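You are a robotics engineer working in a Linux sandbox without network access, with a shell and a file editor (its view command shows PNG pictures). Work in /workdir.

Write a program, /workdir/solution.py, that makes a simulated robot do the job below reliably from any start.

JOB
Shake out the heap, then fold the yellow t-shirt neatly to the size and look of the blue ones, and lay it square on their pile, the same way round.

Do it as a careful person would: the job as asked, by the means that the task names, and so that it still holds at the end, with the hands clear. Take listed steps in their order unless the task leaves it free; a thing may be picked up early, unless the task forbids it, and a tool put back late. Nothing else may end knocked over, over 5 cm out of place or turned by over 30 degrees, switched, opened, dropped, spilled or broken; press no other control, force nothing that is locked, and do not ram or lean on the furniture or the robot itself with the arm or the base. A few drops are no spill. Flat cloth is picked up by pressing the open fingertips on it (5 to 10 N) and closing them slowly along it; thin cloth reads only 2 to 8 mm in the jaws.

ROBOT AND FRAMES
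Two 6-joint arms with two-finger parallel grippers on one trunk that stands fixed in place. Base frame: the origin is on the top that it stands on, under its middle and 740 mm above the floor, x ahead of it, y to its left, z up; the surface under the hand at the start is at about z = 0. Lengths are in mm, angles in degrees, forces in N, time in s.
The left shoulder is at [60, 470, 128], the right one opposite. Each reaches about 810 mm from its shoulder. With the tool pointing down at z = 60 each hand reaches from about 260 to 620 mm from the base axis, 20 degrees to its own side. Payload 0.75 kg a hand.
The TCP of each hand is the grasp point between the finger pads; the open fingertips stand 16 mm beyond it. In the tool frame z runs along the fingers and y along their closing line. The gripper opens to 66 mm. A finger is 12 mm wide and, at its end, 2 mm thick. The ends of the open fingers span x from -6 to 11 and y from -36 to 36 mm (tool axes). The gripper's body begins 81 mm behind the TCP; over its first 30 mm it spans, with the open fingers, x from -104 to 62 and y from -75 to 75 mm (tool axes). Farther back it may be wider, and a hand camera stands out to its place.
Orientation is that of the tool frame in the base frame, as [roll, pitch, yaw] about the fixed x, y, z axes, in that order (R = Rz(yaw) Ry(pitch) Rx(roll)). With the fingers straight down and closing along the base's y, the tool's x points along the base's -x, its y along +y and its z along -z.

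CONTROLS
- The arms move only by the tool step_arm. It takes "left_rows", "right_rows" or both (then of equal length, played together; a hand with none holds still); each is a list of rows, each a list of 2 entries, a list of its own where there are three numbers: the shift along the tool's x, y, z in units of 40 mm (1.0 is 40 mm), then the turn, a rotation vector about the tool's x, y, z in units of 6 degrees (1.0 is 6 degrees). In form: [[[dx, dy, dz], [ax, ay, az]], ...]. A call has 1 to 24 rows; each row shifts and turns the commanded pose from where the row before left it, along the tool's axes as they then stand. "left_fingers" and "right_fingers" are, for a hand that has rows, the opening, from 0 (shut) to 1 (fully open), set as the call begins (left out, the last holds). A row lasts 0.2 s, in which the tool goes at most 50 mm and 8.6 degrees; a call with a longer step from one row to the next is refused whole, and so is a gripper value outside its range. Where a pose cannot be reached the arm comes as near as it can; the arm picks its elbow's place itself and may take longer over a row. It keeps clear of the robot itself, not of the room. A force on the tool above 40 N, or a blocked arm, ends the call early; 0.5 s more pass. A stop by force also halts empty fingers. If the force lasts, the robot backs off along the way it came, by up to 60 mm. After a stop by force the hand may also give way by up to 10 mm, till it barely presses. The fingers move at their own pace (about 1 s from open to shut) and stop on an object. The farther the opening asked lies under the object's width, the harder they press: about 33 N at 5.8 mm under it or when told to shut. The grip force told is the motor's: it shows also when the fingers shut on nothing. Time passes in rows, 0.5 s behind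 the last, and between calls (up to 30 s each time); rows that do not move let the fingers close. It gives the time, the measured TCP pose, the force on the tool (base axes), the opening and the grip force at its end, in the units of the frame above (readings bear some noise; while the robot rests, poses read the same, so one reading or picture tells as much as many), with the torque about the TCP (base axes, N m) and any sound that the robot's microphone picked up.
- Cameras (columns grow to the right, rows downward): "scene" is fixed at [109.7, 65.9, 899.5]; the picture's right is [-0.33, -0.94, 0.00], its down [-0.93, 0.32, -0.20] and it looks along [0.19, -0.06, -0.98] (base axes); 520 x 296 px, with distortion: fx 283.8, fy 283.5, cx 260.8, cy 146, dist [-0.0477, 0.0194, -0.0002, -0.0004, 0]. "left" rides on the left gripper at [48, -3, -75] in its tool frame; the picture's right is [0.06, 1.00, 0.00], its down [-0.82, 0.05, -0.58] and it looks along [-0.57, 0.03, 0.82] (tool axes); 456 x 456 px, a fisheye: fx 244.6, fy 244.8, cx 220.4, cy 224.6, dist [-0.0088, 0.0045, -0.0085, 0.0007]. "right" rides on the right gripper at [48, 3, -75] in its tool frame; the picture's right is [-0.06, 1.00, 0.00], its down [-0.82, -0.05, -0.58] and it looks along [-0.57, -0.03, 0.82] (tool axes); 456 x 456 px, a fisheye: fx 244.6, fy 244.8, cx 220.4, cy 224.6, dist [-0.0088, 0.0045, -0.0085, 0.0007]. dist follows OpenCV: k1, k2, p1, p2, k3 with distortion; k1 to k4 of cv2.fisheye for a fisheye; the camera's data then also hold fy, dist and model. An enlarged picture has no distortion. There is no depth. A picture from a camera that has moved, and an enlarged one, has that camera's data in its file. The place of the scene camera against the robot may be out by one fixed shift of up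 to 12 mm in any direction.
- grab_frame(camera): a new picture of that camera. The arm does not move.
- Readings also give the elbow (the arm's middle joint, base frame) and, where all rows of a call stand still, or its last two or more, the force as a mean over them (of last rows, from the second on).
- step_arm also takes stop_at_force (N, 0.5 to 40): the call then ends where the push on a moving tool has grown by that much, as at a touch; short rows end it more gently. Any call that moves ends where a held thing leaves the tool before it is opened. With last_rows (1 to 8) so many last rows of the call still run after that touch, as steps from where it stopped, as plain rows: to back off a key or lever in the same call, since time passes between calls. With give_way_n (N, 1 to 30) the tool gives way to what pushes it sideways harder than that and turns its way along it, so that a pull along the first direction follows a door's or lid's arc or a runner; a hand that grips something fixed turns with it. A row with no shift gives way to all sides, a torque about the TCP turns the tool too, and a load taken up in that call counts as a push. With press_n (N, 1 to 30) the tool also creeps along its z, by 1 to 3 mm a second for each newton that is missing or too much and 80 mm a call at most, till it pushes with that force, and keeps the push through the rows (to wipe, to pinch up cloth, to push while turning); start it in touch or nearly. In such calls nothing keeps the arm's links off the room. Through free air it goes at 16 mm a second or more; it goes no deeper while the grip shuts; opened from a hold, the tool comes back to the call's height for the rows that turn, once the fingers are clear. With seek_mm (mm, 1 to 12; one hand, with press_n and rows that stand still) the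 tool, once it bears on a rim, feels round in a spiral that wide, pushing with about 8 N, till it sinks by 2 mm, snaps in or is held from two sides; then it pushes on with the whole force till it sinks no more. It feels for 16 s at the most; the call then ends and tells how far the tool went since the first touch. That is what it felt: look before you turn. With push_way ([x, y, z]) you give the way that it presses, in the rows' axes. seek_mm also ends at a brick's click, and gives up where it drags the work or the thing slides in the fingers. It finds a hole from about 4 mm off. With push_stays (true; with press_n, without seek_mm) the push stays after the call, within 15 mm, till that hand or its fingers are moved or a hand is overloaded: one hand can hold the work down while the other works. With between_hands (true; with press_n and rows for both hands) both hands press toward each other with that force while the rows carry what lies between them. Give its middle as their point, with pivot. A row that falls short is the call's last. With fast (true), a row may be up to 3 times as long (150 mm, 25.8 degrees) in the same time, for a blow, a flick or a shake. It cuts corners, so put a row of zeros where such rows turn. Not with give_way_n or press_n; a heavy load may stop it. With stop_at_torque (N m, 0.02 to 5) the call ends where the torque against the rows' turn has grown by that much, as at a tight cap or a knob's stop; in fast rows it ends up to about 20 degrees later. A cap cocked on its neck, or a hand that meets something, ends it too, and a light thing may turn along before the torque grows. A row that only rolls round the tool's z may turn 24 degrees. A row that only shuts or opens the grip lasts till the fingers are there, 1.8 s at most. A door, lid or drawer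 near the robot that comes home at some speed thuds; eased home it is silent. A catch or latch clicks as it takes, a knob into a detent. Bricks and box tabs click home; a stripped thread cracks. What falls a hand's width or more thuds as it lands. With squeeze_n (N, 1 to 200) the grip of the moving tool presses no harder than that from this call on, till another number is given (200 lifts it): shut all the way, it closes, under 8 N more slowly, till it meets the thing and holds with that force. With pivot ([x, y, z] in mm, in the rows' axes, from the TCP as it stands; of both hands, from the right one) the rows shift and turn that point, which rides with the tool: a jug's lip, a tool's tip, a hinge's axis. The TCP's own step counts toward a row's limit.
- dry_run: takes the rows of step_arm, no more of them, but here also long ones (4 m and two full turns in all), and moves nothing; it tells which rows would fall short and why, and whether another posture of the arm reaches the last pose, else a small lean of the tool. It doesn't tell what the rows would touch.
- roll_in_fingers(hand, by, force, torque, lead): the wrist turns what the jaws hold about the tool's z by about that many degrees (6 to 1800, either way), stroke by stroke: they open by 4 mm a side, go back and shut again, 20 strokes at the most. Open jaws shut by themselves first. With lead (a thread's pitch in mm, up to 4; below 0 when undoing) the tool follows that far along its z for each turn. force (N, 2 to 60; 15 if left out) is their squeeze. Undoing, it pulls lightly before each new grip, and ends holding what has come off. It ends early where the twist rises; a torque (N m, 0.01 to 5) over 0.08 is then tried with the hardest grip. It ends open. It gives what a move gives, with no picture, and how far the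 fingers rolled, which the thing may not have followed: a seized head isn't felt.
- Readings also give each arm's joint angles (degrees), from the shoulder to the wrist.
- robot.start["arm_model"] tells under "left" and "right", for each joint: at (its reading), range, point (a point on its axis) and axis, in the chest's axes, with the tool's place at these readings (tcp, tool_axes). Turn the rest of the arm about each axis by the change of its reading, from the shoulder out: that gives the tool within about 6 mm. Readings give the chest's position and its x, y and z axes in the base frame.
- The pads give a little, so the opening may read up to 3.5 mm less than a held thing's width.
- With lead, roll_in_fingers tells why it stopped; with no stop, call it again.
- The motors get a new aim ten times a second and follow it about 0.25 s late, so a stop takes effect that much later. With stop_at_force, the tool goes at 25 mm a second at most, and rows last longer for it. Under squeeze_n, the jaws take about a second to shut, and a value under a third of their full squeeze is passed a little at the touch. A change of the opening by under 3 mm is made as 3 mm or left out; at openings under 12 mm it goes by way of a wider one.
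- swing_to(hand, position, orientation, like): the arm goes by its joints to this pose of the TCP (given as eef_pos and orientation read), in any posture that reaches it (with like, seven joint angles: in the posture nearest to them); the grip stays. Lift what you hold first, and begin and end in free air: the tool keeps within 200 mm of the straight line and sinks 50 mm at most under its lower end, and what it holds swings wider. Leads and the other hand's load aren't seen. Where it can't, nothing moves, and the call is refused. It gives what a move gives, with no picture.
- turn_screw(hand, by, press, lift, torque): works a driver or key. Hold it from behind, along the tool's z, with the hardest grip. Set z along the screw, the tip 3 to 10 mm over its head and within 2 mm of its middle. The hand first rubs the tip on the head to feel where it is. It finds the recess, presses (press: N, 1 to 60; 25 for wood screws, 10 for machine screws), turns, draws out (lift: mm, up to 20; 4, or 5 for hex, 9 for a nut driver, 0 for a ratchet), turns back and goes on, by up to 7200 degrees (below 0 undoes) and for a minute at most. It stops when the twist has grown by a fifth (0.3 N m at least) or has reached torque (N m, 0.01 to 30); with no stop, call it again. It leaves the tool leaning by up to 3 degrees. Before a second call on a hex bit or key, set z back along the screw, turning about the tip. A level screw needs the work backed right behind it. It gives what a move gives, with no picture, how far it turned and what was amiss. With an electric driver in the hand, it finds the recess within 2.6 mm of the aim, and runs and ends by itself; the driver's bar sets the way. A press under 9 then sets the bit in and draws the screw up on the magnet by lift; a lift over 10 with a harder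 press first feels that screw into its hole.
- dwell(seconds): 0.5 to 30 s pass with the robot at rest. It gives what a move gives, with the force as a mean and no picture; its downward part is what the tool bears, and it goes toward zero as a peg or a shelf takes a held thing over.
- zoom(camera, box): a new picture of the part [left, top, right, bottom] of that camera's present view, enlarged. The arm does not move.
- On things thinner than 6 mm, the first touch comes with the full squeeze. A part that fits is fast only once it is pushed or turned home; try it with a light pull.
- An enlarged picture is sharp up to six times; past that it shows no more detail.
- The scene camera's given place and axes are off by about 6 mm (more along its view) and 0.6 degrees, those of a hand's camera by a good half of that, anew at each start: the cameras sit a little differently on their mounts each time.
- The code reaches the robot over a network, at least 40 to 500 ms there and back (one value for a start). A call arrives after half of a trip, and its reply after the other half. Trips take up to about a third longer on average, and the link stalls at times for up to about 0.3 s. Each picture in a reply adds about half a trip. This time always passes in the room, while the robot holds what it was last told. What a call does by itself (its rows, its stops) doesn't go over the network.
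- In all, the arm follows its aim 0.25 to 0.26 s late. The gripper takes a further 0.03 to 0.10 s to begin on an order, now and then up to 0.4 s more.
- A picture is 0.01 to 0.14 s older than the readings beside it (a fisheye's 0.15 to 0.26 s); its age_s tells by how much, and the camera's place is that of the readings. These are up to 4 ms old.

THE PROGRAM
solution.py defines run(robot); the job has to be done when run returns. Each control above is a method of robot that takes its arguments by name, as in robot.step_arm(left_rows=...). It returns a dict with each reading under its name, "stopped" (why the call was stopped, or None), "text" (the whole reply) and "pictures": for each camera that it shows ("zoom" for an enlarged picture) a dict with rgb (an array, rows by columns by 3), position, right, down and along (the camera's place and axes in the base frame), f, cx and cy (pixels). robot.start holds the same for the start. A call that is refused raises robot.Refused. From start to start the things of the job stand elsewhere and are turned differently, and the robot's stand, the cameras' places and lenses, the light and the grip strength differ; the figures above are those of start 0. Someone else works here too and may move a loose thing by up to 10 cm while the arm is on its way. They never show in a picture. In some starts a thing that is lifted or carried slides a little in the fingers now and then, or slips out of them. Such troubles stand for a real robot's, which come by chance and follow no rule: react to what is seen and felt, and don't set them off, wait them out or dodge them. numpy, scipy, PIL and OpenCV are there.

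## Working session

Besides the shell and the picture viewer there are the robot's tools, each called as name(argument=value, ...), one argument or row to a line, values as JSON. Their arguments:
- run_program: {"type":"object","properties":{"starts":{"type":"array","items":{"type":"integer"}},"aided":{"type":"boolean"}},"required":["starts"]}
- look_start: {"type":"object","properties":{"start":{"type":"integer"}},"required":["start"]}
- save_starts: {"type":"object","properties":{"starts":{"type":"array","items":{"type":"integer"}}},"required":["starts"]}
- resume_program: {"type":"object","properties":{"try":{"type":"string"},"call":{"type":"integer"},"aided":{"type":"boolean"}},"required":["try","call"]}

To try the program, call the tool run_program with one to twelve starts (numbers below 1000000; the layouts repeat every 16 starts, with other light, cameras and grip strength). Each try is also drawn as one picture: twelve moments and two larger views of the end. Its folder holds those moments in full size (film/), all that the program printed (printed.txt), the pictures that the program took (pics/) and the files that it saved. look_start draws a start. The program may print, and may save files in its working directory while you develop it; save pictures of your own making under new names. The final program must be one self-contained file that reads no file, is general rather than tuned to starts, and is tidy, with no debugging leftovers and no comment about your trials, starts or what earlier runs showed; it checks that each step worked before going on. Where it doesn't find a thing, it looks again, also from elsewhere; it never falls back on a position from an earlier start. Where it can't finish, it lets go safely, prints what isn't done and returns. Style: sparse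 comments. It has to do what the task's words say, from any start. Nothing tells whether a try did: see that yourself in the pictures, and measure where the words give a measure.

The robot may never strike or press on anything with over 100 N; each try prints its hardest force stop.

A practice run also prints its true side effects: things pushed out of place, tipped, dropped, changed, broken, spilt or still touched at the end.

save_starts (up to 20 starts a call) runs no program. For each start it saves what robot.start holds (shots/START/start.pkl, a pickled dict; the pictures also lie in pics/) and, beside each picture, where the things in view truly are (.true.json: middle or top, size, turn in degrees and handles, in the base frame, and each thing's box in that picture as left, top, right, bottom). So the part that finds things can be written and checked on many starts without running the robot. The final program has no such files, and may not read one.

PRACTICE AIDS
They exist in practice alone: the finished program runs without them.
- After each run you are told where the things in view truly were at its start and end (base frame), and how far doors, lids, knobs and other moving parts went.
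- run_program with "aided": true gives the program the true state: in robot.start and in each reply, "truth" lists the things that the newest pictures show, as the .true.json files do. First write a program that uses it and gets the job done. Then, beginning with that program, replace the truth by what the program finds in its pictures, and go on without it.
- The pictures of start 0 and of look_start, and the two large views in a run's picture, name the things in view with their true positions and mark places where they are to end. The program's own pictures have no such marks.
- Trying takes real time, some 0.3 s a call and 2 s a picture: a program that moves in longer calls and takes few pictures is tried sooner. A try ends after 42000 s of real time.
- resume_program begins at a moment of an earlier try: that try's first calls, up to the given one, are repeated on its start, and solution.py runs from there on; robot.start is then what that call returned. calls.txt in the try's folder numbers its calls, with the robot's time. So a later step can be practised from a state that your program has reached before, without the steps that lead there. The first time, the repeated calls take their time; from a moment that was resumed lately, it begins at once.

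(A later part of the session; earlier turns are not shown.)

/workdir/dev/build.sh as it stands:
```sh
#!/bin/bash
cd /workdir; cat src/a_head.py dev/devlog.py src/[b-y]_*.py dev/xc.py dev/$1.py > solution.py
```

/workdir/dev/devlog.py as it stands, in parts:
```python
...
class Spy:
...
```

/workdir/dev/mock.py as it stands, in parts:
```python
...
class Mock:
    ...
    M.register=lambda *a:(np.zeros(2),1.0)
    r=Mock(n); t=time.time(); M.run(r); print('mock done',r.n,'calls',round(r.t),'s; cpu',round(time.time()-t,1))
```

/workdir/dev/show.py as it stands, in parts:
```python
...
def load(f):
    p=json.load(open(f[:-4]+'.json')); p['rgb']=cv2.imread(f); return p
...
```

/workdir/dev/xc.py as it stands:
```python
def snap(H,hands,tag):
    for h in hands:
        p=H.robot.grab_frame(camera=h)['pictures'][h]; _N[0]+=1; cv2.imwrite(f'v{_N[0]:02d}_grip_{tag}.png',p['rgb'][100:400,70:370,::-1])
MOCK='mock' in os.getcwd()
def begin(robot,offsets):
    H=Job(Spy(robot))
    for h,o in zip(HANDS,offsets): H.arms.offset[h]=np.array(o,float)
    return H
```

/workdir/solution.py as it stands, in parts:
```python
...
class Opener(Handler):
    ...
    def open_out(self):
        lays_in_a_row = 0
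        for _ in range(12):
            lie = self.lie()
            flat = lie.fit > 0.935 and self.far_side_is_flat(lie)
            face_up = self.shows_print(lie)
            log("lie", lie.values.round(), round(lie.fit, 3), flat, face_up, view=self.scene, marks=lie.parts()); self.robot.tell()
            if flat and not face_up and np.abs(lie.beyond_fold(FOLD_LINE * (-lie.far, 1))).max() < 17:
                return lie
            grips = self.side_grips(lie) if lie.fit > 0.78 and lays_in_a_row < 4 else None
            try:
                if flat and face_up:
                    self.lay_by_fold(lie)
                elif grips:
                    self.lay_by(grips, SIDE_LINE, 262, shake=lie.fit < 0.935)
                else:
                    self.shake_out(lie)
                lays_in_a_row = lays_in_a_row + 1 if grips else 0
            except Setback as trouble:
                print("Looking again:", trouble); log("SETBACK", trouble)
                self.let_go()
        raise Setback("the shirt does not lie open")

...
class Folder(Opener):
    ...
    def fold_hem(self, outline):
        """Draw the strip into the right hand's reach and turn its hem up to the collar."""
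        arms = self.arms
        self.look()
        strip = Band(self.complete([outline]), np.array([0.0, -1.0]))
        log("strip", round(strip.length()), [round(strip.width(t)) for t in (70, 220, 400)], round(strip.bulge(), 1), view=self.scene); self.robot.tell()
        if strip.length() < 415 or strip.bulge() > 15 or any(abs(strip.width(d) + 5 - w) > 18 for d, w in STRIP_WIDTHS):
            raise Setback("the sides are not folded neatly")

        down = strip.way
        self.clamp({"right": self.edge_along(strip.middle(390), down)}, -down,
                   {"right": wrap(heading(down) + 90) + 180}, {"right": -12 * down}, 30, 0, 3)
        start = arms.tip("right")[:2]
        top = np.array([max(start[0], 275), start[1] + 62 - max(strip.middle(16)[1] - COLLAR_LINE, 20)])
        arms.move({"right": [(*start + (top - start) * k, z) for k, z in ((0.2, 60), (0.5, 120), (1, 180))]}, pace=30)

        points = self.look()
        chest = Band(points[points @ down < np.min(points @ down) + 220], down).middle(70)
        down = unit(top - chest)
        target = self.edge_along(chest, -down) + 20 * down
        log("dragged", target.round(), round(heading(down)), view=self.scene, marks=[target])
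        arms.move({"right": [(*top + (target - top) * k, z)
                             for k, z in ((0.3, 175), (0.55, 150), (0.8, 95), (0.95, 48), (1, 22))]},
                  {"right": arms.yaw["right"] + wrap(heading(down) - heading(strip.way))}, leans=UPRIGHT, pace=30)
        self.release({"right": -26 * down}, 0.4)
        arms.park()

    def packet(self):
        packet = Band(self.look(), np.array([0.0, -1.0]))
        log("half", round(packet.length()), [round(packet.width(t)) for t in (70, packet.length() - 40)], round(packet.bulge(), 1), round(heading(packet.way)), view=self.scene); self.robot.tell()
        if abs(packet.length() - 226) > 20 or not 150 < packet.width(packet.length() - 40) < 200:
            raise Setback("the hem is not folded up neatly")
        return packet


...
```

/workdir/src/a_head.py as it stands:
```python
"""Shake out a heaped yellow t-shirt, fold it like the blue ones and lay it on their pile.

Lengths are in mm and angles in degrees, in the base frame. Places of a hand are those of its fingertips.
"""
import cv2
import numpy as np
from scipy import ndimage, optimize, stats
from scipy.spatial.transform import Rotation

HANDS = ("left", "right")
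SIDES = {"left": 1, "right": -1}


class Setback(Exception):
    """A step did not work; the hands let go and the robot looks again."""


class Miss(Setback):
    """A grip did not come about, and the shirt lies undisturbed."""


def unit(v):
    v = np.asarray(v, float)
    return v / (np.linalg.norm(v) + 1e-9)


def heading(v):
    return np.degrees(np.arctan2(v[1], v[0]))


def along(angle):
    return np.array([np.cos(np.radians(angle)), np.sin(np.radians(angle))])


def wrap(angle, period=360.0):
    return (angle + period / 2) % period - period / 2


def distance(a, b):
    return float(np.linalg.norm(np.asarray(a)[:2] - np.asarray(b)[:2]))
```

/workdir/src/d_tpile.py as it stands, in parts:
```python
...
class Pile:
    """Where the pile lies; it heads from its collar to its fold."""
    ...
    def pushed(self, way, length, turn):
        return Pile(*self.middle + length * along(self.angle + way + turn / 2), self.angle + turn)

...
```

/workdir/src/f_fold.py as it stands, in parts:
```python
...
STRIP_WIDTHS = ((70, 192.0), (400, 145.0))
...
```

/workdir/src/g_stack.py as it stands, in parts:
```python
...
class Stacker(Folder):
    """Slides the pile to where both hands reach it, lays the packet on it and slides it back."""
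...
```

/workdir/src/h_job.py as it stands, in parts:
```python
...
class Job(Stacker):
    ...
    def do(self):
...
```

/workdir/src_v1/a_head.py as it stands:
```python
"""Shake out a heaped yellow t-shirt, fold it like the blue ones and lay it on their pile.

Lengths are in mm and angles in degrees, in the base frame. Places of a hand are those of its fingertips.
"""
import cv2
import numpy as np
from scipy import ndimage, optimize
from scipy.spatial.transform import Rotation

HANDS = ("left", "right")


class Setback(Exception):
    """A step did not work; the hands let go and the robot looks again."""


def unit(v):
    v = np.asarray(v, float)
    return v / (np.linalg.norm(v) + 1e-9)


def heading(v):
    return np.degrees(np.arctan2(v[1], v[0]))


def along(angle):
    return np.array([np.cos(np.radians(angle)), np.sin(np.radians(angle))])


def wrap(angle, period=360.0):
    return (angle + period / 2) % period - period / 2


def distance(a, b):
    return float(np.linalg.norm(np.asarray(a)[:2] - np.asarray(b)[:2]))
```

```bash
cd /workdir && python3 - <<'E'
p='dev/mock.py'; s=open(p).read()
s=s.replace("    r=Mock(n); t=time.time()","""    if hasattr(M,'Stacker'):
        T=[t for t in json.load(open(f'/workdir/shots/{n}/pics/000_scene.true.json'))['things'] if 'blue' in t['name']]; T=max(T,key=lambda t:t['centre'][2]); P=[M.Pile(*T['centre'][:2],T['yaw']-90)]
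        def fp(s,covered=False): s.pile=P[0]; return P[0]
        pp=M.Stacker.push_pile
        def push(s,pile,*a): pp(s,pile,*a); P[0]=pile.pushed(*a)
        M.Stacker.find_pile=fp; M.Stacker.push_pile=push; M.Stacker.check_pile=lambda *a:0
    r=Mock(n); t=time.time()""")
open(p,'w').write(s)
E
cat > dev/x14.py <<'E'
if MOCK:
    FOLD_LINE=np.array([(97,45),(80,423)],float); STRIP_WIDTHS=((70,192.),(400,165.))
def run(robot):
    Job(Spy(robot)).do()
E
dev/build.sh x14; time python3 dev/mock.py 12 14:12:1 14:12:3 14:12:7 14:12:10 18:12:8 21:12:1 28:12:3 28:12:5 28:12:6 28:12:6 29:12:10; cut -c1-150 tmp/mock_start12/log.txt | grep -v truth
```

```text
mock done 84 calls 197 s; cpu 3.8
  [2 t=2.7 +0] 10r  L[270 500 189] F[0 0 0] w66.0 g0.1 R[ 270 -500  229] F[0 0 0] w66.0 g0.0 
<v01> lie [179. -91. 199. 180.   0.] 0.432 False False
  [4 t=6.4 +0] 15r  L[145 -27  53] F[0 0 0] w39.6 g0.1 
<v02> sight left [127. -36.] [0. 0.] 1.0 [0. 0. 3.]
  [6 t=7.5 +0] 2r  L[127 -36  28] F[0 0 0] w39.6 g0.1 
  [7 t=9.0 +0] 4r P L[127 -36  16] F[ 0  0 11] w39.6 g0.1 
  [8 t=10.7 +0] 5r P L[127 -36  16] F[ 0  0 11] w3.5 g0.1 
  [9 t=15.0 +0] 18r  L[ 187 -100  544] F[0 0 0] w3.5 g0.1 
  [10 t=17.5 +0] 9r F L[ 187 -100  544] F[0 0 0] w3.5 g0.1 
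  [11 t=22.4 +0] 21r  L[425 470  52] F[0 0 0] w3.5 g0.1 
<v03> rope [206.  86.] 442
  [13 t=26.3 +0] 16r  R[215 102  53] F[0 0 0] w39.6 g0.0 
<v04> sight right [206.  86.] [0. 0.] 1.0 [0. 0. 3.]
  [15 t=27.4 +0] 2r  R[206  86  28] F[0 0 0] w39.6 g0.0 
  [16 t=28.9 +0] 4r P R[206  86  16] F[ 0  0 11] w39.6 g0.0 
  [17 t=30.6 +0] 5r P R[206  86  16] F[ 0  0 11] w3.5 g0.0 
  [18 t=34.3 +0] 15r  L[483 321 416] F[0 0 0] w3.5 g0.1 R[ 480 -128  470] F[0 0 0] w3.5 g0.0 
  [19 t=36.8 +0] 9r F L[483 321 416] F[0 0 0] w3.5 g0.1 R[ 480 -128  470] F[0 0 0] w3.5 g0.0 
  [20 t=41.5 +0] 20r  L[176 308  28] F[0 0 0] w3.5 g0.1 R[ 110 -120   29] F[0 0 0] w3.5 g0.0 
  [21 t=42.6 +0] 2r  L[176 308  28] F[0 0 0] w23.099999999999998 g0.1 R[ 110 -120   29] F[0 0 0] w23.099999999999998 g0.0 
  [22 t=43.9 +0] 3r  L[149 304  75] F[0 0 0] w23.099999999999998 g0.1 R[  81 -120   76] F[0 0 0] w23.099999999999998 g0.0 
  [23 t=46.8 +0] 11r  L[270 500 187] F[0 0 0] w23.099999999999998 g0.1 R[ 270 -500  228] F[0 0 0] w23.099999999999998 g0.0 
<v05> lie [138.  81. 225.  44.  37.] 0.802 False True
<v06> lay {'left': array([340.05937259,  96.0926827 ]), 'right': array([ 106.31315127, -131.17126047])} 326
  [25 t=50.3 +0] 14r  L[326  82  52] F[0 0 0] w39.6 g0.1 R[ 121 -117   52] F[0 0 0] w39.6 g0.0 
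<v07> sight left [340.  96.] [0. 0.] 1.0 [0.  0.  1.5]
<v08> sight right [ 106. -131.] [0. 0.] 1.0 [0.  0.  1.5]
  [28 t=51.4 +0] 2r  L[340  96  27] F[0 0 0] w39.6 g0.1 R[ 106 -131   27] F[0 0 0] w39.6 g0.0 
  [29 t=52.9 +0] 4r P L[340  96  16] F[ 0  0 11] w39.6 g0.1 R[ 106 -131   16] F[ 0  0 11] w39.6 g0.0 
  [30 t=54.6 +0] 5r P L[340  96  16] F[ 0  0 11] w3.5 g0.1 R[ 106 -131   16] F[ 0  0 11] w3.5 g0.0 
  [31 t=58.5 +0] 16r  L[481 193 435] F[0 0 0] w3.5 g0.1 R[ 480 -177  449] F[0 0 0] w3.5 g0.0 
  [32 t=61.0 +0] 9r F L[481 193 435] F[0 0 0] w3.5 g0.1 R[ 480 -177  449] F[0 0 0] w3.5 g0.0 
  [33 t=65.5 +0] 19r  L[132 187  28] F[0 0 0] w3.5 g0.1 R[ 117 -170   28] F[0 0 0] w3.5 g0.0 
  [34 t=66.6 +0] 2r  L[132 187  28] F[0 0 0] w23.099999999999998 g0.1 R[ 117 -170   28] F[0 0 0] w23.099999999999998 g0.0 
  [35 t=67.9 +0] 3r  L[103 187  75] F[0 0 0] w23.099999999999998 g0.1 R[  88 -170   75] F[0 0 0] w23.099999999999998 g0.0 
  [36 t=70.6 +0] 10r  L[270 500 187] F[0 0 0] w23.099999999999998 g0.1 R[ 270 -500  227] F[0 0 0] w23.099999999999998 g0.0 
<v09> lie [195.  77. 263.  16. 159.] 0.964 True False
<v10> lay {'left': array([353.00203312, 213.57652636]), 'right': array([ 308.35930316, -143.99796571])} 360
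  [38 t=73.5 +0] 11r  L[351 194  51] F[0 0 0] w39.6 g0.1 R[ 311 -124   51] F[0 0 0] w39.6 g0.0 
<v11> sight left [353. 214.] [0. 0.] 1.0 [0.  0.  0.8]
<v12> sight right [ 308. -144.] [0. 0.] 1.0 [0.  0.  0.8]
  [41 t=74.6 +0] 2r  L[353 214  26] F[0 0 0] w39.6 g0.1 R[ 308 -144   26] F[0 0 0] w39.6 g0.0 
  [42 t=76.1 +0] 4r P L[353 214  16] F[ 0  0 11] w39.6 g0.1 R[ 308 -144   16] F[ 0  0 11] w39.6 g0.0 
  [43 t=77.8 +0] 5r P L[353 214  16] F[ 0  0 11] w3.5 g0.1 R[ 308 -144   16] F[ 0  0 11] w3.5 g0.0 
  [44 t=81.1 +0] 13r  L[481 193 435] F[0 0 0] w3.5 g0.1 R[ 480 -177  449] F[0 0 0] w3.5 g0.0 
  [45 t=85.6 +0] 19r  L[132 187  27] F[0 0 0] w3.5 g0.1 R[ 117 -170   27] F[0 0 0] w3.5 g0.0 
  [46 t=86.7 +0] 2r  L[132 187  27] F[0 0 0] w23.099999999999998 g0.1 R[ 117 -170   27] F[0 0 0] w23.099999999999998 g0.0 
  [47 t=88.0 +0] 3r  L[103 187  74] F[0 0 0] w23.099999999999998 g0.1 R[  88 -170   74] F[0 0 0] w23.099999999999998 g0.0 
  [48 t=90.7 +0] 10r  L[270 500 186] F[0 0 0] w23.099999999999998 g0.1 R[ 270 -500  226] F[0 0 0] w23.099999999999998 g0.0 
<v13> lie [235.  50. 271. 356. 137.] 0.972 True True
<v14> lay {'left': array([328.79042456, 230.79184109]), 'right': array([ 318.11706905, -155.43487922])} 386
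  [50 t=93.6 +0] 11r  L[328 211  50] F[0 0 0] w39.6 g0.1 R[ 319 -135   50] F[0 0 0] w39.6 g0.0 
<v15> sight left [329. 231.] [0. 0.] 1.0 [0.  0.  0.4]
<v16> sight right [ 318. -155.] [0. 0.] 1.0 [0.  0.  0.4]
  [53 t=94.7 +0] 2r  L[329 231  25] F[0 0 0] w39.6 g0.1 R[ 318 -155   25] F[0 0 0] w39.6 g0.0 
  [54 t=96.2 +0] 4r P L[329 231  16] F[ 0  0 11] w39.6 g0.1 R[ 318 -155   16] F[ 0  0 11] w39.6 g0.0 
  [55 t=97.9 +0] 5r P L[329 231  16] F[ 0  0 11] w3.5 g0.1 R[ 318 -155   16] F[ 0  0 11] w3.5 g0.0 
  [56 t=101.2 +0] 13r  L[481 218 450] F[0 0 0] w3.5 g0.1 R[ 481 -176  433] F[0 0 0] w3.5 g0.0 
  [57 t=105.7 +0] 19r  L[149 212  27] F[0 0 0] w3.5 g0.1 R[ 166 -170   27] F[0 0 0] w3.5 g0.0 
  [58 t=106.8 +0] 2r  L[149 212  27] F[0 0 0] w23.099999999999998 g0.1 R[ 166 -170   27] F[0 0 0] w23.099999999999998 g0.0 
  [59 t=108.1 +0] 3r  L[120 212  74] F[0 0 0] w23.099999999999998 g0.1 R[ 137 -170   74] F[0 0 0] w23.099999999999998 g0.0 
  [60 t=110.6 +0] 9r  L[270 500 186] F[0 0 0] w23.099999999999998 g0.1 R[ 270 -500  226] F[0 0 0] w23.099999999999998 g0.0 
<v17> lie [231.  49. 269.  -0.  94.] 0.968 True False
  [62 t=113.5 +0] 11r  L[481 157  50] F[0 0 0] w29.7 g0.1 R[ 381 -134   50] F[0 0 0] w29.7 g0.0 
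<v18> sight left [466. 169.] [0. 0.] 1.0 [0.  0.  0.2]
<v19> sight right [ 381. -154.] [0. 0.] 1.0 [0.  0.  0.2]
  [65 t=114.6 +0] 2r  L[466 169  25] F[0 0 0] w29.7 g0.1 R[ 381 -154   25] F[0 0 0] w29.7 g0.0 
  [66 t=116.1 +0] 4r P L[466 169  16] F[ 0  0 11] w29.7 g0.1 R[ 381 -154   16] F[ 0  0 11] w29.7 g0.0 
  [67 t=117.8 +0] 5r P L[457 158  16] F[ 0  0 11] w3.5 g0.1 R[ 367 -154   16] F[ 0  0 11] w3.5 g0.0 
  [68 t=121.1 +0] 13r  L[215 185  32] F[0 0 0] w3.5 g0.1 R[ 225 -138   32] F[0 0 0] w3.5 g0.0 
  [69 t=122.2 +0] 2r  L[215 185  32] F[0 0 0] w23.099999999999998 g0.1 R[ 225 -138   32] F[0 0 0] w23.099999999999998 g0.0 
  [70 t=123.5 +0] 3r  L[195 212  79] F[0 0 0] w23.099999999999998 g0.1 R[ 192 -137   79] F[0 0 0] w23.099999999999998 g0.0 
  [71 t=127.0 +0] 14r  L[270 500 186] F[0 0 0] w23.099999999999998 g0.1 R[ 270 -500  226] F[0 0 0] w23.099999999999998 g0.0 
<v20> strip 443 [188, 171, 160] 2.6
  [73 t=131.5 +0] 19r  R[ 195 -166   53] F[0 0 0] w44.0 g0.0 
<v21> sight right [ 215. -164.] [0. 0.] 1.0 [0.  0.  0.1]
  [75 t=132.6 +0] 2r  R[ 215 -167   25] F[0 0 0] w44.0 g0.0 
  [76 t=134.1 +0] 4r P R[ 215 -167   16] F[ 0  0 11] w44.0 g0.0 
  [77 t=135.8 +0] 5r P R[ 216 -145   16] F[ 0  0 11] w3.5 g0.0 
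  [78 t=137.9 +0] 7r  R[ 275 -144  196] F[0 0 0] w3.5 g0.0 
<v22> dragged [233. 168.] -82
  [80 t=141.2 +0] 13r  R[232 162  37] F[0 0 0] w3.5 g0.0 
  [81 t=142.3 +0] 2r  R[232 162  37] F[0 0 0] w26.400000000000002 g0.0 
  [82 t=143.6 +0] 3r  R[227 193  83] F[0 0 0] w26.400000000000002 g0.0 
  [83 t=148.7 +0] 22r  R[ 270 -500  226] F[0 0 0] w26.400000000000002 g0.0 
<v23> half 226 [186, 174] 3.4 -83
push 90 186 36
  [85 t=153.0 +0] 18r  R[ 304 -508  114] F[0 0 0] w66.0 g0.0 
  [86 t=154.5 +0] 4r  R[ 312 -482   20] F[0 0 0] w66.0 g0.0 
  [87 t=157.2 +0] 10r  R[ 378 -271   20] F[0 0 0] w66.0 g0.0 
  [88 t=158.7 +0] 4r  R[ 388 -303  154] F[0 0 0] w66.0 g0.0 
  [89 t=162.0 +0] 13r  R[ 270 -500  226] F[0 0 0] w66.0 g0.0 
<v24> half 226 [186, 174] 3.4 -83
  [91 t=165.5 +0] 14r  L[203 -19  56] F[0 0 0] w46.0 g0.1 R[350  -1  56] F[0 0 0] w46.0 g0.0 
<v25> sight left [190. -17.] [0. 0.] 1.0 [0.  0.  0.1]
<v26> sight right [323.  -0.] [0. 0.] 1.0 [0.  0.  0.1]
  [94 t=166.6 +0] 2r  L[183 -21  25] F[0 0 0] w46.0 g0.1 R[331  -2  25] F[0 0 0] w46.0 g0.0 
  [95 t=168.1 +0] 4r P L[183 -21  16] F[ 0  0 11] w46.0 g0.1 R[331  -2  16] F[ 0  0 11] w46.0 g0.0 
  [96 t=169.8 +0] 5r P L[180   2  16] F[ 0  0 11] w3.5 g0.1 R[328  20  16] F[ 0  0 11] w3.5 g0.0 
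  [99 t=172.1 +0] 8r  L[173  59 287] F[0 0 0] w3.5 g0.1 R[315  67 285] F[0 0 0] w3.5 g0.0 
  [100 t=176.2 +0] 17r  L[ 199 -142  285] F[0 0 0] w3.5 g0.1 R[ 245 -286  287] F[0 0 0] w3.5 g0.0 
  [101 t=179.5 +0] 13r  L[396 -81  70] F[0 0 0] w3.5 g0.1 R[ 441 -223   70] F[0 0 0] w3.5 g0.0 
  [102 t=180.6 +0] 2r  L[396 -81  70] F[0 0 0] w29.7 g0.1 R[ 441 -223   70] F[0 0 0] w29.7 g0.0 
  [103 t=181.9 +0] 3r  L[428 -71 117] F[0 0 0] w29.7 g0.1 R[ 474 -213  117] F[0 0 0] w29.7 g0.0 
  [104 t=183.2 +0] 3r  L[388  19 177] F[0 0 0] w29.7 g0.1 R[ 434 -303  177] F[0 0 0] w29.7 g0.0 
  [105 t=186.5 +0] 13r  L[270 500 186] F[0 0 0] w29.7 g0.1 R[ 270 -500  226] F[0 0 0] w29.7 g0.0 
<v29> laid [ 15.  26.  11.  -6. -10.  22.] 11.6 -4.9 [([333.0, -150.0, 31.0], 11.0), ([322.0, -160.0, 10.0], 8.0)]
push 270 186 -36
  [107 t=189.4 +0] 11r  R[305 -44 114] F[0 0 0] w66.0 g0.0 
  [108 t=190.9 +0] 4r  R[313 -70  20] F[0 0 0] w66.0 g0.0 
  [109 t=193.6 +0] 10r  R[ 378 -281   20] F[0 0 0] w66.0 g0.0 
  [110 t=195.1 +0] 4r  R[ 388 -249  154] F[0 0 0] w66.0 g0.0 
  [111 t=197.2 +0] 7r  R[ 270 -500  226] F[0 0 0] w66.0 g0.0 
real	0m4.446s
user	0m4.356s
sys	0m0.202s
```

```bash
cd /workdir && cat > dev/x14.py <<'E'
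def run(robot):
    Job(Spy(robot)).do()
E
dev/build.sh x14 && sed -i 's/for _ in range(12):/for _ in range(8):/; s/\.max() < 17:/.max() < 25:/; s/strip.length() < 415 or strip.bulge() > 15/strip.length() < 380 or strip.bulge() > 35/; s/- w) > 18 for/- w) > 35 for/; s/- 226) > 20 or not 150 < packet.width(packet.length() - 40) < 200/- 226) > 40 or not 120 < packet.width(packet.length() - 40) < 220/' solution.py && python3 -m py_compile solution.py
```

```text
(no output)
```

run_program(
  starts=[0,1,2,3,4,5,6,7,8,9,10,11],
  aided=true,
)

```text
start 0: the program ran to its end; ended at 221 s after 111 calls; force stops 0; side effects: none; picture: runs/030_start0/film.png
truly, at the start (base frame, mm): yellow t-shirt middle [224.0, 17.0, 32.0], its own corners (two of the hem, then the upper outer ends) [[220.0, 96.0, 1.0], [228.0, 24.0, 1.0], [126.0, -32.0, 1.0], [301.0, 72.0, 1.0]], the middle of its top edge [202.0, -67.0, 5.0], 21% lying open; folded blue t-shirt middle [310.0, -349.0, 31.0], turned 93.0 degrees; folded blue t-shirt middle [298.0, -355.0, 10.0], turned 91.0 degrees
truly, at the end (base frame, mm): yellow t-shirt middle [333.0, -348.0, 58.0], its own corners (two of the hem, then the upper outer ends) [[236.0, -381.0, 47.0], [250.0, -341.0, 43.0], [283.0, -404.0, 72.0], [294.0, -316.0, 72.0]], the middle of its top edge [226.0, -353.0, 43.0], 25% lying open; folded blue t-shirt middle [307.0, -348.0, 31.0], turned 94.0 degrees; folded blue t-shirt middle [294.0, -353.0, 10.0], turned 92.0 degrees

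start 1: the program ran to its end; ended at 124 s after 63 calls; force stops 0; side effects: none; picture: runs/030_start1/film.png
truly, at the start (base frame, mm): yellow t-shirt middle [252.0, -30.0, 35.0], its own corners (two of the hem, then the upper outer ends) [[208.0, -23.0, 1.0], [258.0, -3.0, 2.0], [368.0, -21.0, 1.0], [212.0, -88.0, 1.0]], the middle of its top edge [282.0, -31.0, 56.0], 18% lying open; folded blue t-shirt middle [339.0, -425.0, 31.0], turned 81.0 degrees; folded blue t-shirt middle [329.0, -422.0, 10.0], turned 79.0 degrees
truly, at the end (base frame, mm): yellow t-shirt middle [233.0, 46.0, 8.0], its own corners (two of the hem, then the upper outer ends) [[226.0, -177.0, 14.0], [257.0, -168.0, 6.0], [296.0, 178.0, 5.0], [248.0, 164.0, 31.0]], the middle of its top edge [229.0, 234.0, 2.0], 45% lying open; folded blue t-shirt middle [339.0, -425.0, 31.0], turned 81.0 degrees; folded blue t-shirt middle [329.0, -422.0, 10.0], turned 79.0 degrees
Starting over: the left hand holds no cloth

start 2: the program ran to its end; ended at 251 s after 146 calls; force stops 0; side effects: none; picture: runs/030_start2/film.png
truly, at the start (base frame, mm): yellow t-shirt middle [274.0, -33.0, 32.0], its own corners (two of the hem, then the upper outer ends) [[270.0, 46.0, 1.0], [278.0, -26.0, 1.0], [176.0, -82.0, 1.0], [351.0, 22.0, 1.0]], the middle of its top edge [252.0, -117.0, 5.0], 21% lying open; folded blue t-shirt middle [305.0, -359.0, 31.0], turned 115.0 degrees; folded blue t-shirt middle [298.0, -365.0, 10.0], turned 112.0 degrees
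truly, at the end (base frame, mm): yellow t-shirt middle [323.0, -337.0, 59.0], its own corners (two of the hem, then the upper outer ends) [[255.0, -386.0, 46.0], [274.0, -368.0, 43.0], [289.0, -410.0, 62.0], [266.0, -334.0, 60.0]], the middle of its top edge [210.0, -376.0, 43.0], 27% lying open; folded blue t-shirt middle [306.0, -351.0, 31.0], turned 119.0 degrees; folded blue t-shirt middle [299.0, -351.0, 10.0], turned 116.0 degrees

start 3: the program ran to its end; ended at 302 s after 136 calls; force stops 0; side effects: none; picture: runs/030_start3/film.png
truly, at the start (base frame, mm): yellow t-shirt middle [224.0, 17.0, 32.0], its own corners (two of the hem, then the upper outer ends) [[220.0, 96.0, 1.0], [228.0, 24.0, 1.0], [126.0, -32.0, 1.0], [301.0, 72.0, 1.0]], the middle of its top edge [202.0, -67.0, 5.0], 21% lying open; folded blue t-shirt middle [325.0, -299.0, 31.0], turned 111.0 degrees; folded blue t-shirt middle [317.0, -307.0, 10.0], turned 108.0 degrees
truly, at the end (base frame, mm): yellow t-shirt middle [179.0, 95.0, 12.0], its own corners (two of the hem, then the upper outer ends) [[329.0, 60.0, 2.0], [121.0, -142.0, 6.0], [113.0, -71.0, 16.0], [201.0, 277.0, 20.0]], the middle of its top edge [204.0, 145.0, 23.0], 37% lying open; folded blue t-shirt middle [325.0, -299.0, 31.0], turned 111.0 degrees; folded blue t-shirt middle [317.0, -307.0, 10.0], turned 108.0 degrees
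Starting over: the shirt does not lie open

start 4: the program ran to its end; ended at 233 s after 110 calls; force stops 0; side effects: none; picture: runs/030_start4/film.png
truly, at the start (base frame, mm): yellow t-shirt middle [202.0, 20.0, 35.0], its own corners (two of the hem, then the upper outer ends) [[158.0, 27.0, 1.0], [208.0, 47.0, 2.0], [318.0, 29.0, 1.0], [162.0, -38.0, 1.0]], the middle of its top edge [232.0, 19.0, 56.0], 18% lying open; folded blue t-shirt middle [308.0, -346.0, 31.0], turned 117.0 degrees; folded blue t-shirt middle [302.0, -351.0, 10.0], turned 114.0 degrees
truly, at the end (base frame, mm): yellow t-shirt middle [329.0, -346.0, 58.0], its own corners (two of the hem, then the upper outer ends) [[290.0, -452.0, 55.0], [228.0, -356.0, 48.0], [264.0, -394.0, 43.0], [270.0, -357.0, 46.0]], the middle of its top edge [240.0, -407.0, 43.0], 28% lying open; folded blue t-shirt middle [313.0, -349.0, 31.0], turned 121.0 degrees; folded blue t-shirt middle [306.0, -354.0, 10.0], turned 119.0 degrees

start 5: the program ran to its end; ended at 342 s after 174 calls; force stops 0; side effects: done tee was pushed out of place; picture: runs/030_start5/film.png
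truly, at the start (base frame, mm): yellow t-shirt middle [202.0, 20.0, 35.0], its own corners (two of the hem, then the upper outer ends) [[158.0, 27.0, 1.0], [208.0, 47.0, 2.0], [318.0, 29.0, 1.0], [162.0, -38.0, 1.0]], the middle of its top edge [232.0, 19.0, 56.0], 18% lying open; folded blue t-shirt middle [330.0, -344.0, 31.0], turned 85.0 degrees; folded blue t-shirt middle [320.0, -343.0, 10.0], turned 83.0 degrees
truly, at the end (base frame, mm): yellow t-shirt middle [260.0, -38.0, 12.0], its own corners (two of the hem, then the upper outer ends) [[304.0, 56.0, 6.0], [273.0, 39.0, 13.0], [322.0, 5.0, 8.0], [235.0, -14.0, 15.0]], the middle of its top edge [287.0, 71.0, 2.0], 27% lying open; folded blue t-shirt middle [218.0, -221.0, 31.0], turned 86.0 degrees; folded blue t-shirt middle [211.0, -218.0, 10.0], turned 81.0 degrees
Gripping again: the left hand holds no cloth
Gripping again: the left hand holds no cloth
Gripping again: the left hand holds no cloth
Pushing again: right hand out of reach, approached as far as the arm can
Pushing again: right hand out of reach, approached as far as the arm can
Pushing again: right hand out of reach, approached as far as the arm can
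Pushing again: right hand out of reach, approached as far as the arm can
Pushing again: right hand out of reach, approached as far as the arm can
Starting over: the pile cannot be slid into place

start 6: the program ran to its end; ended at 319 s after 166 calls; force stops 0; side effects: none; picture: runs/030_start6/film.png
truly, at the start (base frame, mm): yellow t-shirt middle [228.0, 20.0, 35.0], its own corners (two of the hem, then the upper outer ends) [[272.0, 13.0, 1.0], [222.0, -7.0, 2.0], [112.0, 10.0, 1.0], [268.0, 78.0, 1.0]], the middle of its top edge [198.0, 21.0, 56.0], 18% lying open; folded blue t-shirt middle [305.0, -332.0, 31.0], turned 66.0 degrees; folded blue t-shirt middle [296.0, -337.0, 10.0], turned 64.0 degrees
truly, at the end (base frame, mm): yellow t-shirt middle [321.0, -340.0, 60.0], its own corners (two of the hem, then the upper outer ends) [[238.0, -329.0, 45.0], [275.0, -329.0, 45.0], [229.0, -369.0, 49.0], [307.0, -323.0, 63.0]], the middle of its top edge [209.0, -288.0, 43.0], 24% lying open; folded blue t-shirt middle [294.0, -329.0, 31.0], turned 71.0 degrees; folded blue t-shirt middle [288.0, -330.0, 10.0], turned 69.0 degrees
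Gripping again: the left hand holds no cloth
Gripping again: the right hand holds no cloth

start 7: the program ran to its end; ended at 206 s after 111 calls; force stops 0; side effects: none; picture: runs/030_start7/film.png
truly, at the start (base frame, mm): yellow t-shirt middle [256.0, -27.0, 32.0], its own corners (two of the hem, then the upper outer ends) [[260.0, -106.0, 1.0], [252.0, -34.0, 1.0], [354.0, 22.0, 1.0], [179.0, -82.0, 1.0]], the middle of its top edge [278.0, 57.0, 5.0], 21% lying open; folded blue t-shirt middle [304.0, -425.0, 31.0], turned 100.0 degrees; folded blue t-shirt middle [293.0, -437.0, 10.0], turned 98.0 degrees
truly, at the end (base frame, mm): yellow t-shirt middle [322.0, -413.0, 57.0], its own corners (two of the hem, then the upper outer ends) [[248.0, -485.0, 43.0], [259.0, -403.0, 43.0], [260.0, -443.0, 56.0], [251.0, -400.0, 48.0]], the middle of its top edge [205.0, -437.0, 46.0], 28% lying open; folded blue t-shirt middle [306.0, -424.0, 31.0], turned 102.0 degrees; folded blue t-shirt middle [296.0, -435.0, 10.0], turned 100.0 degrees

start 8: the program ran to its end; ended at 267 s after 151 calls; force stops 0; side effects: none; picture: runs/030_start8/film.png
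truly, at the start (base frame, mm): yellow t-shirt middle [252.0, 20.0, 35.0], its own corners (two of the hem, then the upper outer ends) [[208.0, 27.0, 1.0], [258.0, 47.0, 2.0], [368.0, 29.0, 1.0], [212.0, -38.0, 1.0]], the middle of its top edge [282.0, 19.0, 56.0], 18% lying open; folded blue t-shirt middle [268.0, -294.0, 31.0], turned 123.0 degrees; folded blue t-shirt middle [263.0, -299.0, 10.0], turned 120.0 degrees
truly, at the end (base frame, mm): yellow t-shirt middle [284.0, -286.0, 56.0], its own corners (two of the hem, then the upper outer ends) [[268.0, -353.0, 45.0], [191.0, -284.0, 43.0], [198.0, -359.0, 43.0], [259.0, -282.0, 47.0]], the middle of its top edge [211.0, -395.0, 43.0], 30% lying open; folded blue t-shirt middle [266.0, -284.0, 31.0], turned 127.0 degrees; folded blue t-shirt middle [262.0, -289.0, 10.0], turned 127.0 degrees
Gripping again: the left hand holds no cloth

start 9: the program ran to its end; ended at 207 s after 112 calls; force stops 0; side effects: none; picture: runs/030_start9/film.png
truly, at the start (base frame, mm): yellow t-shirt middle [252.0, -30.0, 35.0], its own corners (two of the hem, then the upper outer ends) [[208.0, -23.0, 1.0], [258.0, -3.0, 2.0], [368.0, -21.0, 1.0], [212.0, -88.0, 1.0]], the middle of its top edge [282.0, -31.0, 56.0], 18% lying open; folded blue t-shirt middle [307.0, -360.0, 31.0], turned 86.0 degrees; folded blue t-shirt middle [297.0, -359.0, 10.0], turned 84.0 degrees
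truly, at the end (base frame, mm): yellow t-shirt middle [337.0, -354.0, 59.0], its own corners (two of the hem, then the upper outer ends) [[278.0, -398.0, 45.0], [313.0, -302.0, 43.0], [265.0, -374.0, 43.0], [307.0, -338.0, 43.0]], the middle of its top edge [204.0, -356.0, 43.0], 29% lying open; folded blue t-shirt middle [308.0, -356.0, 31.0], turned 87.0 degrees; folded blue t-shirt middle [299.0, -358.0, 10.0], turned 87.0 degrees

start 10: the program ran to its end; ended at 228 s after 122 calls; force stops 0; side effects: none; picture: runs/030_start10/film.png
truly, at the start (base frame, mm): yellow t-shirt middle [202.0, 20.0, 35.0], its own corners (two of the hem, then the upper outer ends) [[158.0, 27.0, 1.0], [208.0, 47.0, 2.0], [318.0, 29.0, 1.0], [162.0, -38.0, 1.0]], the middle of its top edge [232.0, 19.0, 56.0], 18% lying open; folded blue t-shirt middle [283.0, -318.0, 31.0], turned 118.0 degrees; folded blue t-shirt middle [276.0, -323.0, 10.0], turned 115.0 degrees
truly, at the end (base frame, mm): yellow t-shirt middle [297.0, -335.0, 58.0], its own corners (two of the hem, then the upper outer ends) [[263.0, -438.0, 52.0], [177.0, -335.0, 52.0], [205.0, -369.0, 48.0], [248.0, -347.0, 48.0]], the middle of its top edge [210.0, -392.0, 46.0], 28% lying open; folded blue t-shirt middle [295.0, -338.0, 31.0], turned 120.0 degrees; folded blue t-shirt middle [291.0, -337.0, 10.0], turned 116.0 degrees
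Gripping again: the left hand holds no cloth

start 11: the program ran to its end; ended at 242 s after 118 calls; force stops 0; side effects: none; picture: runs/030_start11/film.png
truly, at the start (base frame, mm): yellow t-shirt middle [252.0, -30.0, 35.0], its own corners (two of the hem, then the upper outer ends) [[208.0, -23.0, 1.0], [258.0, -3.0, 2.0], [368.0, -21.0, 1.0], [212.0, -88.0, 1.0]], the middle of its top edge [282.0, -31.0, 56.0], 18% lying open; folded blue t-shirt middle [316.0, -422.0, 31.0], turned 79.0 degrees; folded blue t-shirt middle [306.0, -420.0, 10.0], turned 76.0 degrees
truly, at the end (base frame, mm): yellow t-shirt middle [332.0, -420.0, 59.0], its own corners (two of the hem, then the upper outer ends) [[249.0, -410.0, 47.0], [281.0, -362.0, 46.0], [247.0, -436.0, 56.0], [312.0, -369.0, 62.0]], the middle of its top edge [215.0, -383.0, 43.0], 27% lying open; folded blue t-shirt middle [299.0, -412.0, 31.0], turned 72.0 degrees; folded blue t-shirt middle [290.0, -412.0, 10.0], turned 71.0 degrees
Gripping again: the left hand holds no cloth
```

```bash
cd /workdir && python3 dev/vs.py 30 all 'lie|strip|half|laid|rope' 135 : r
```

```text
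(2329, 1840, 3)
```

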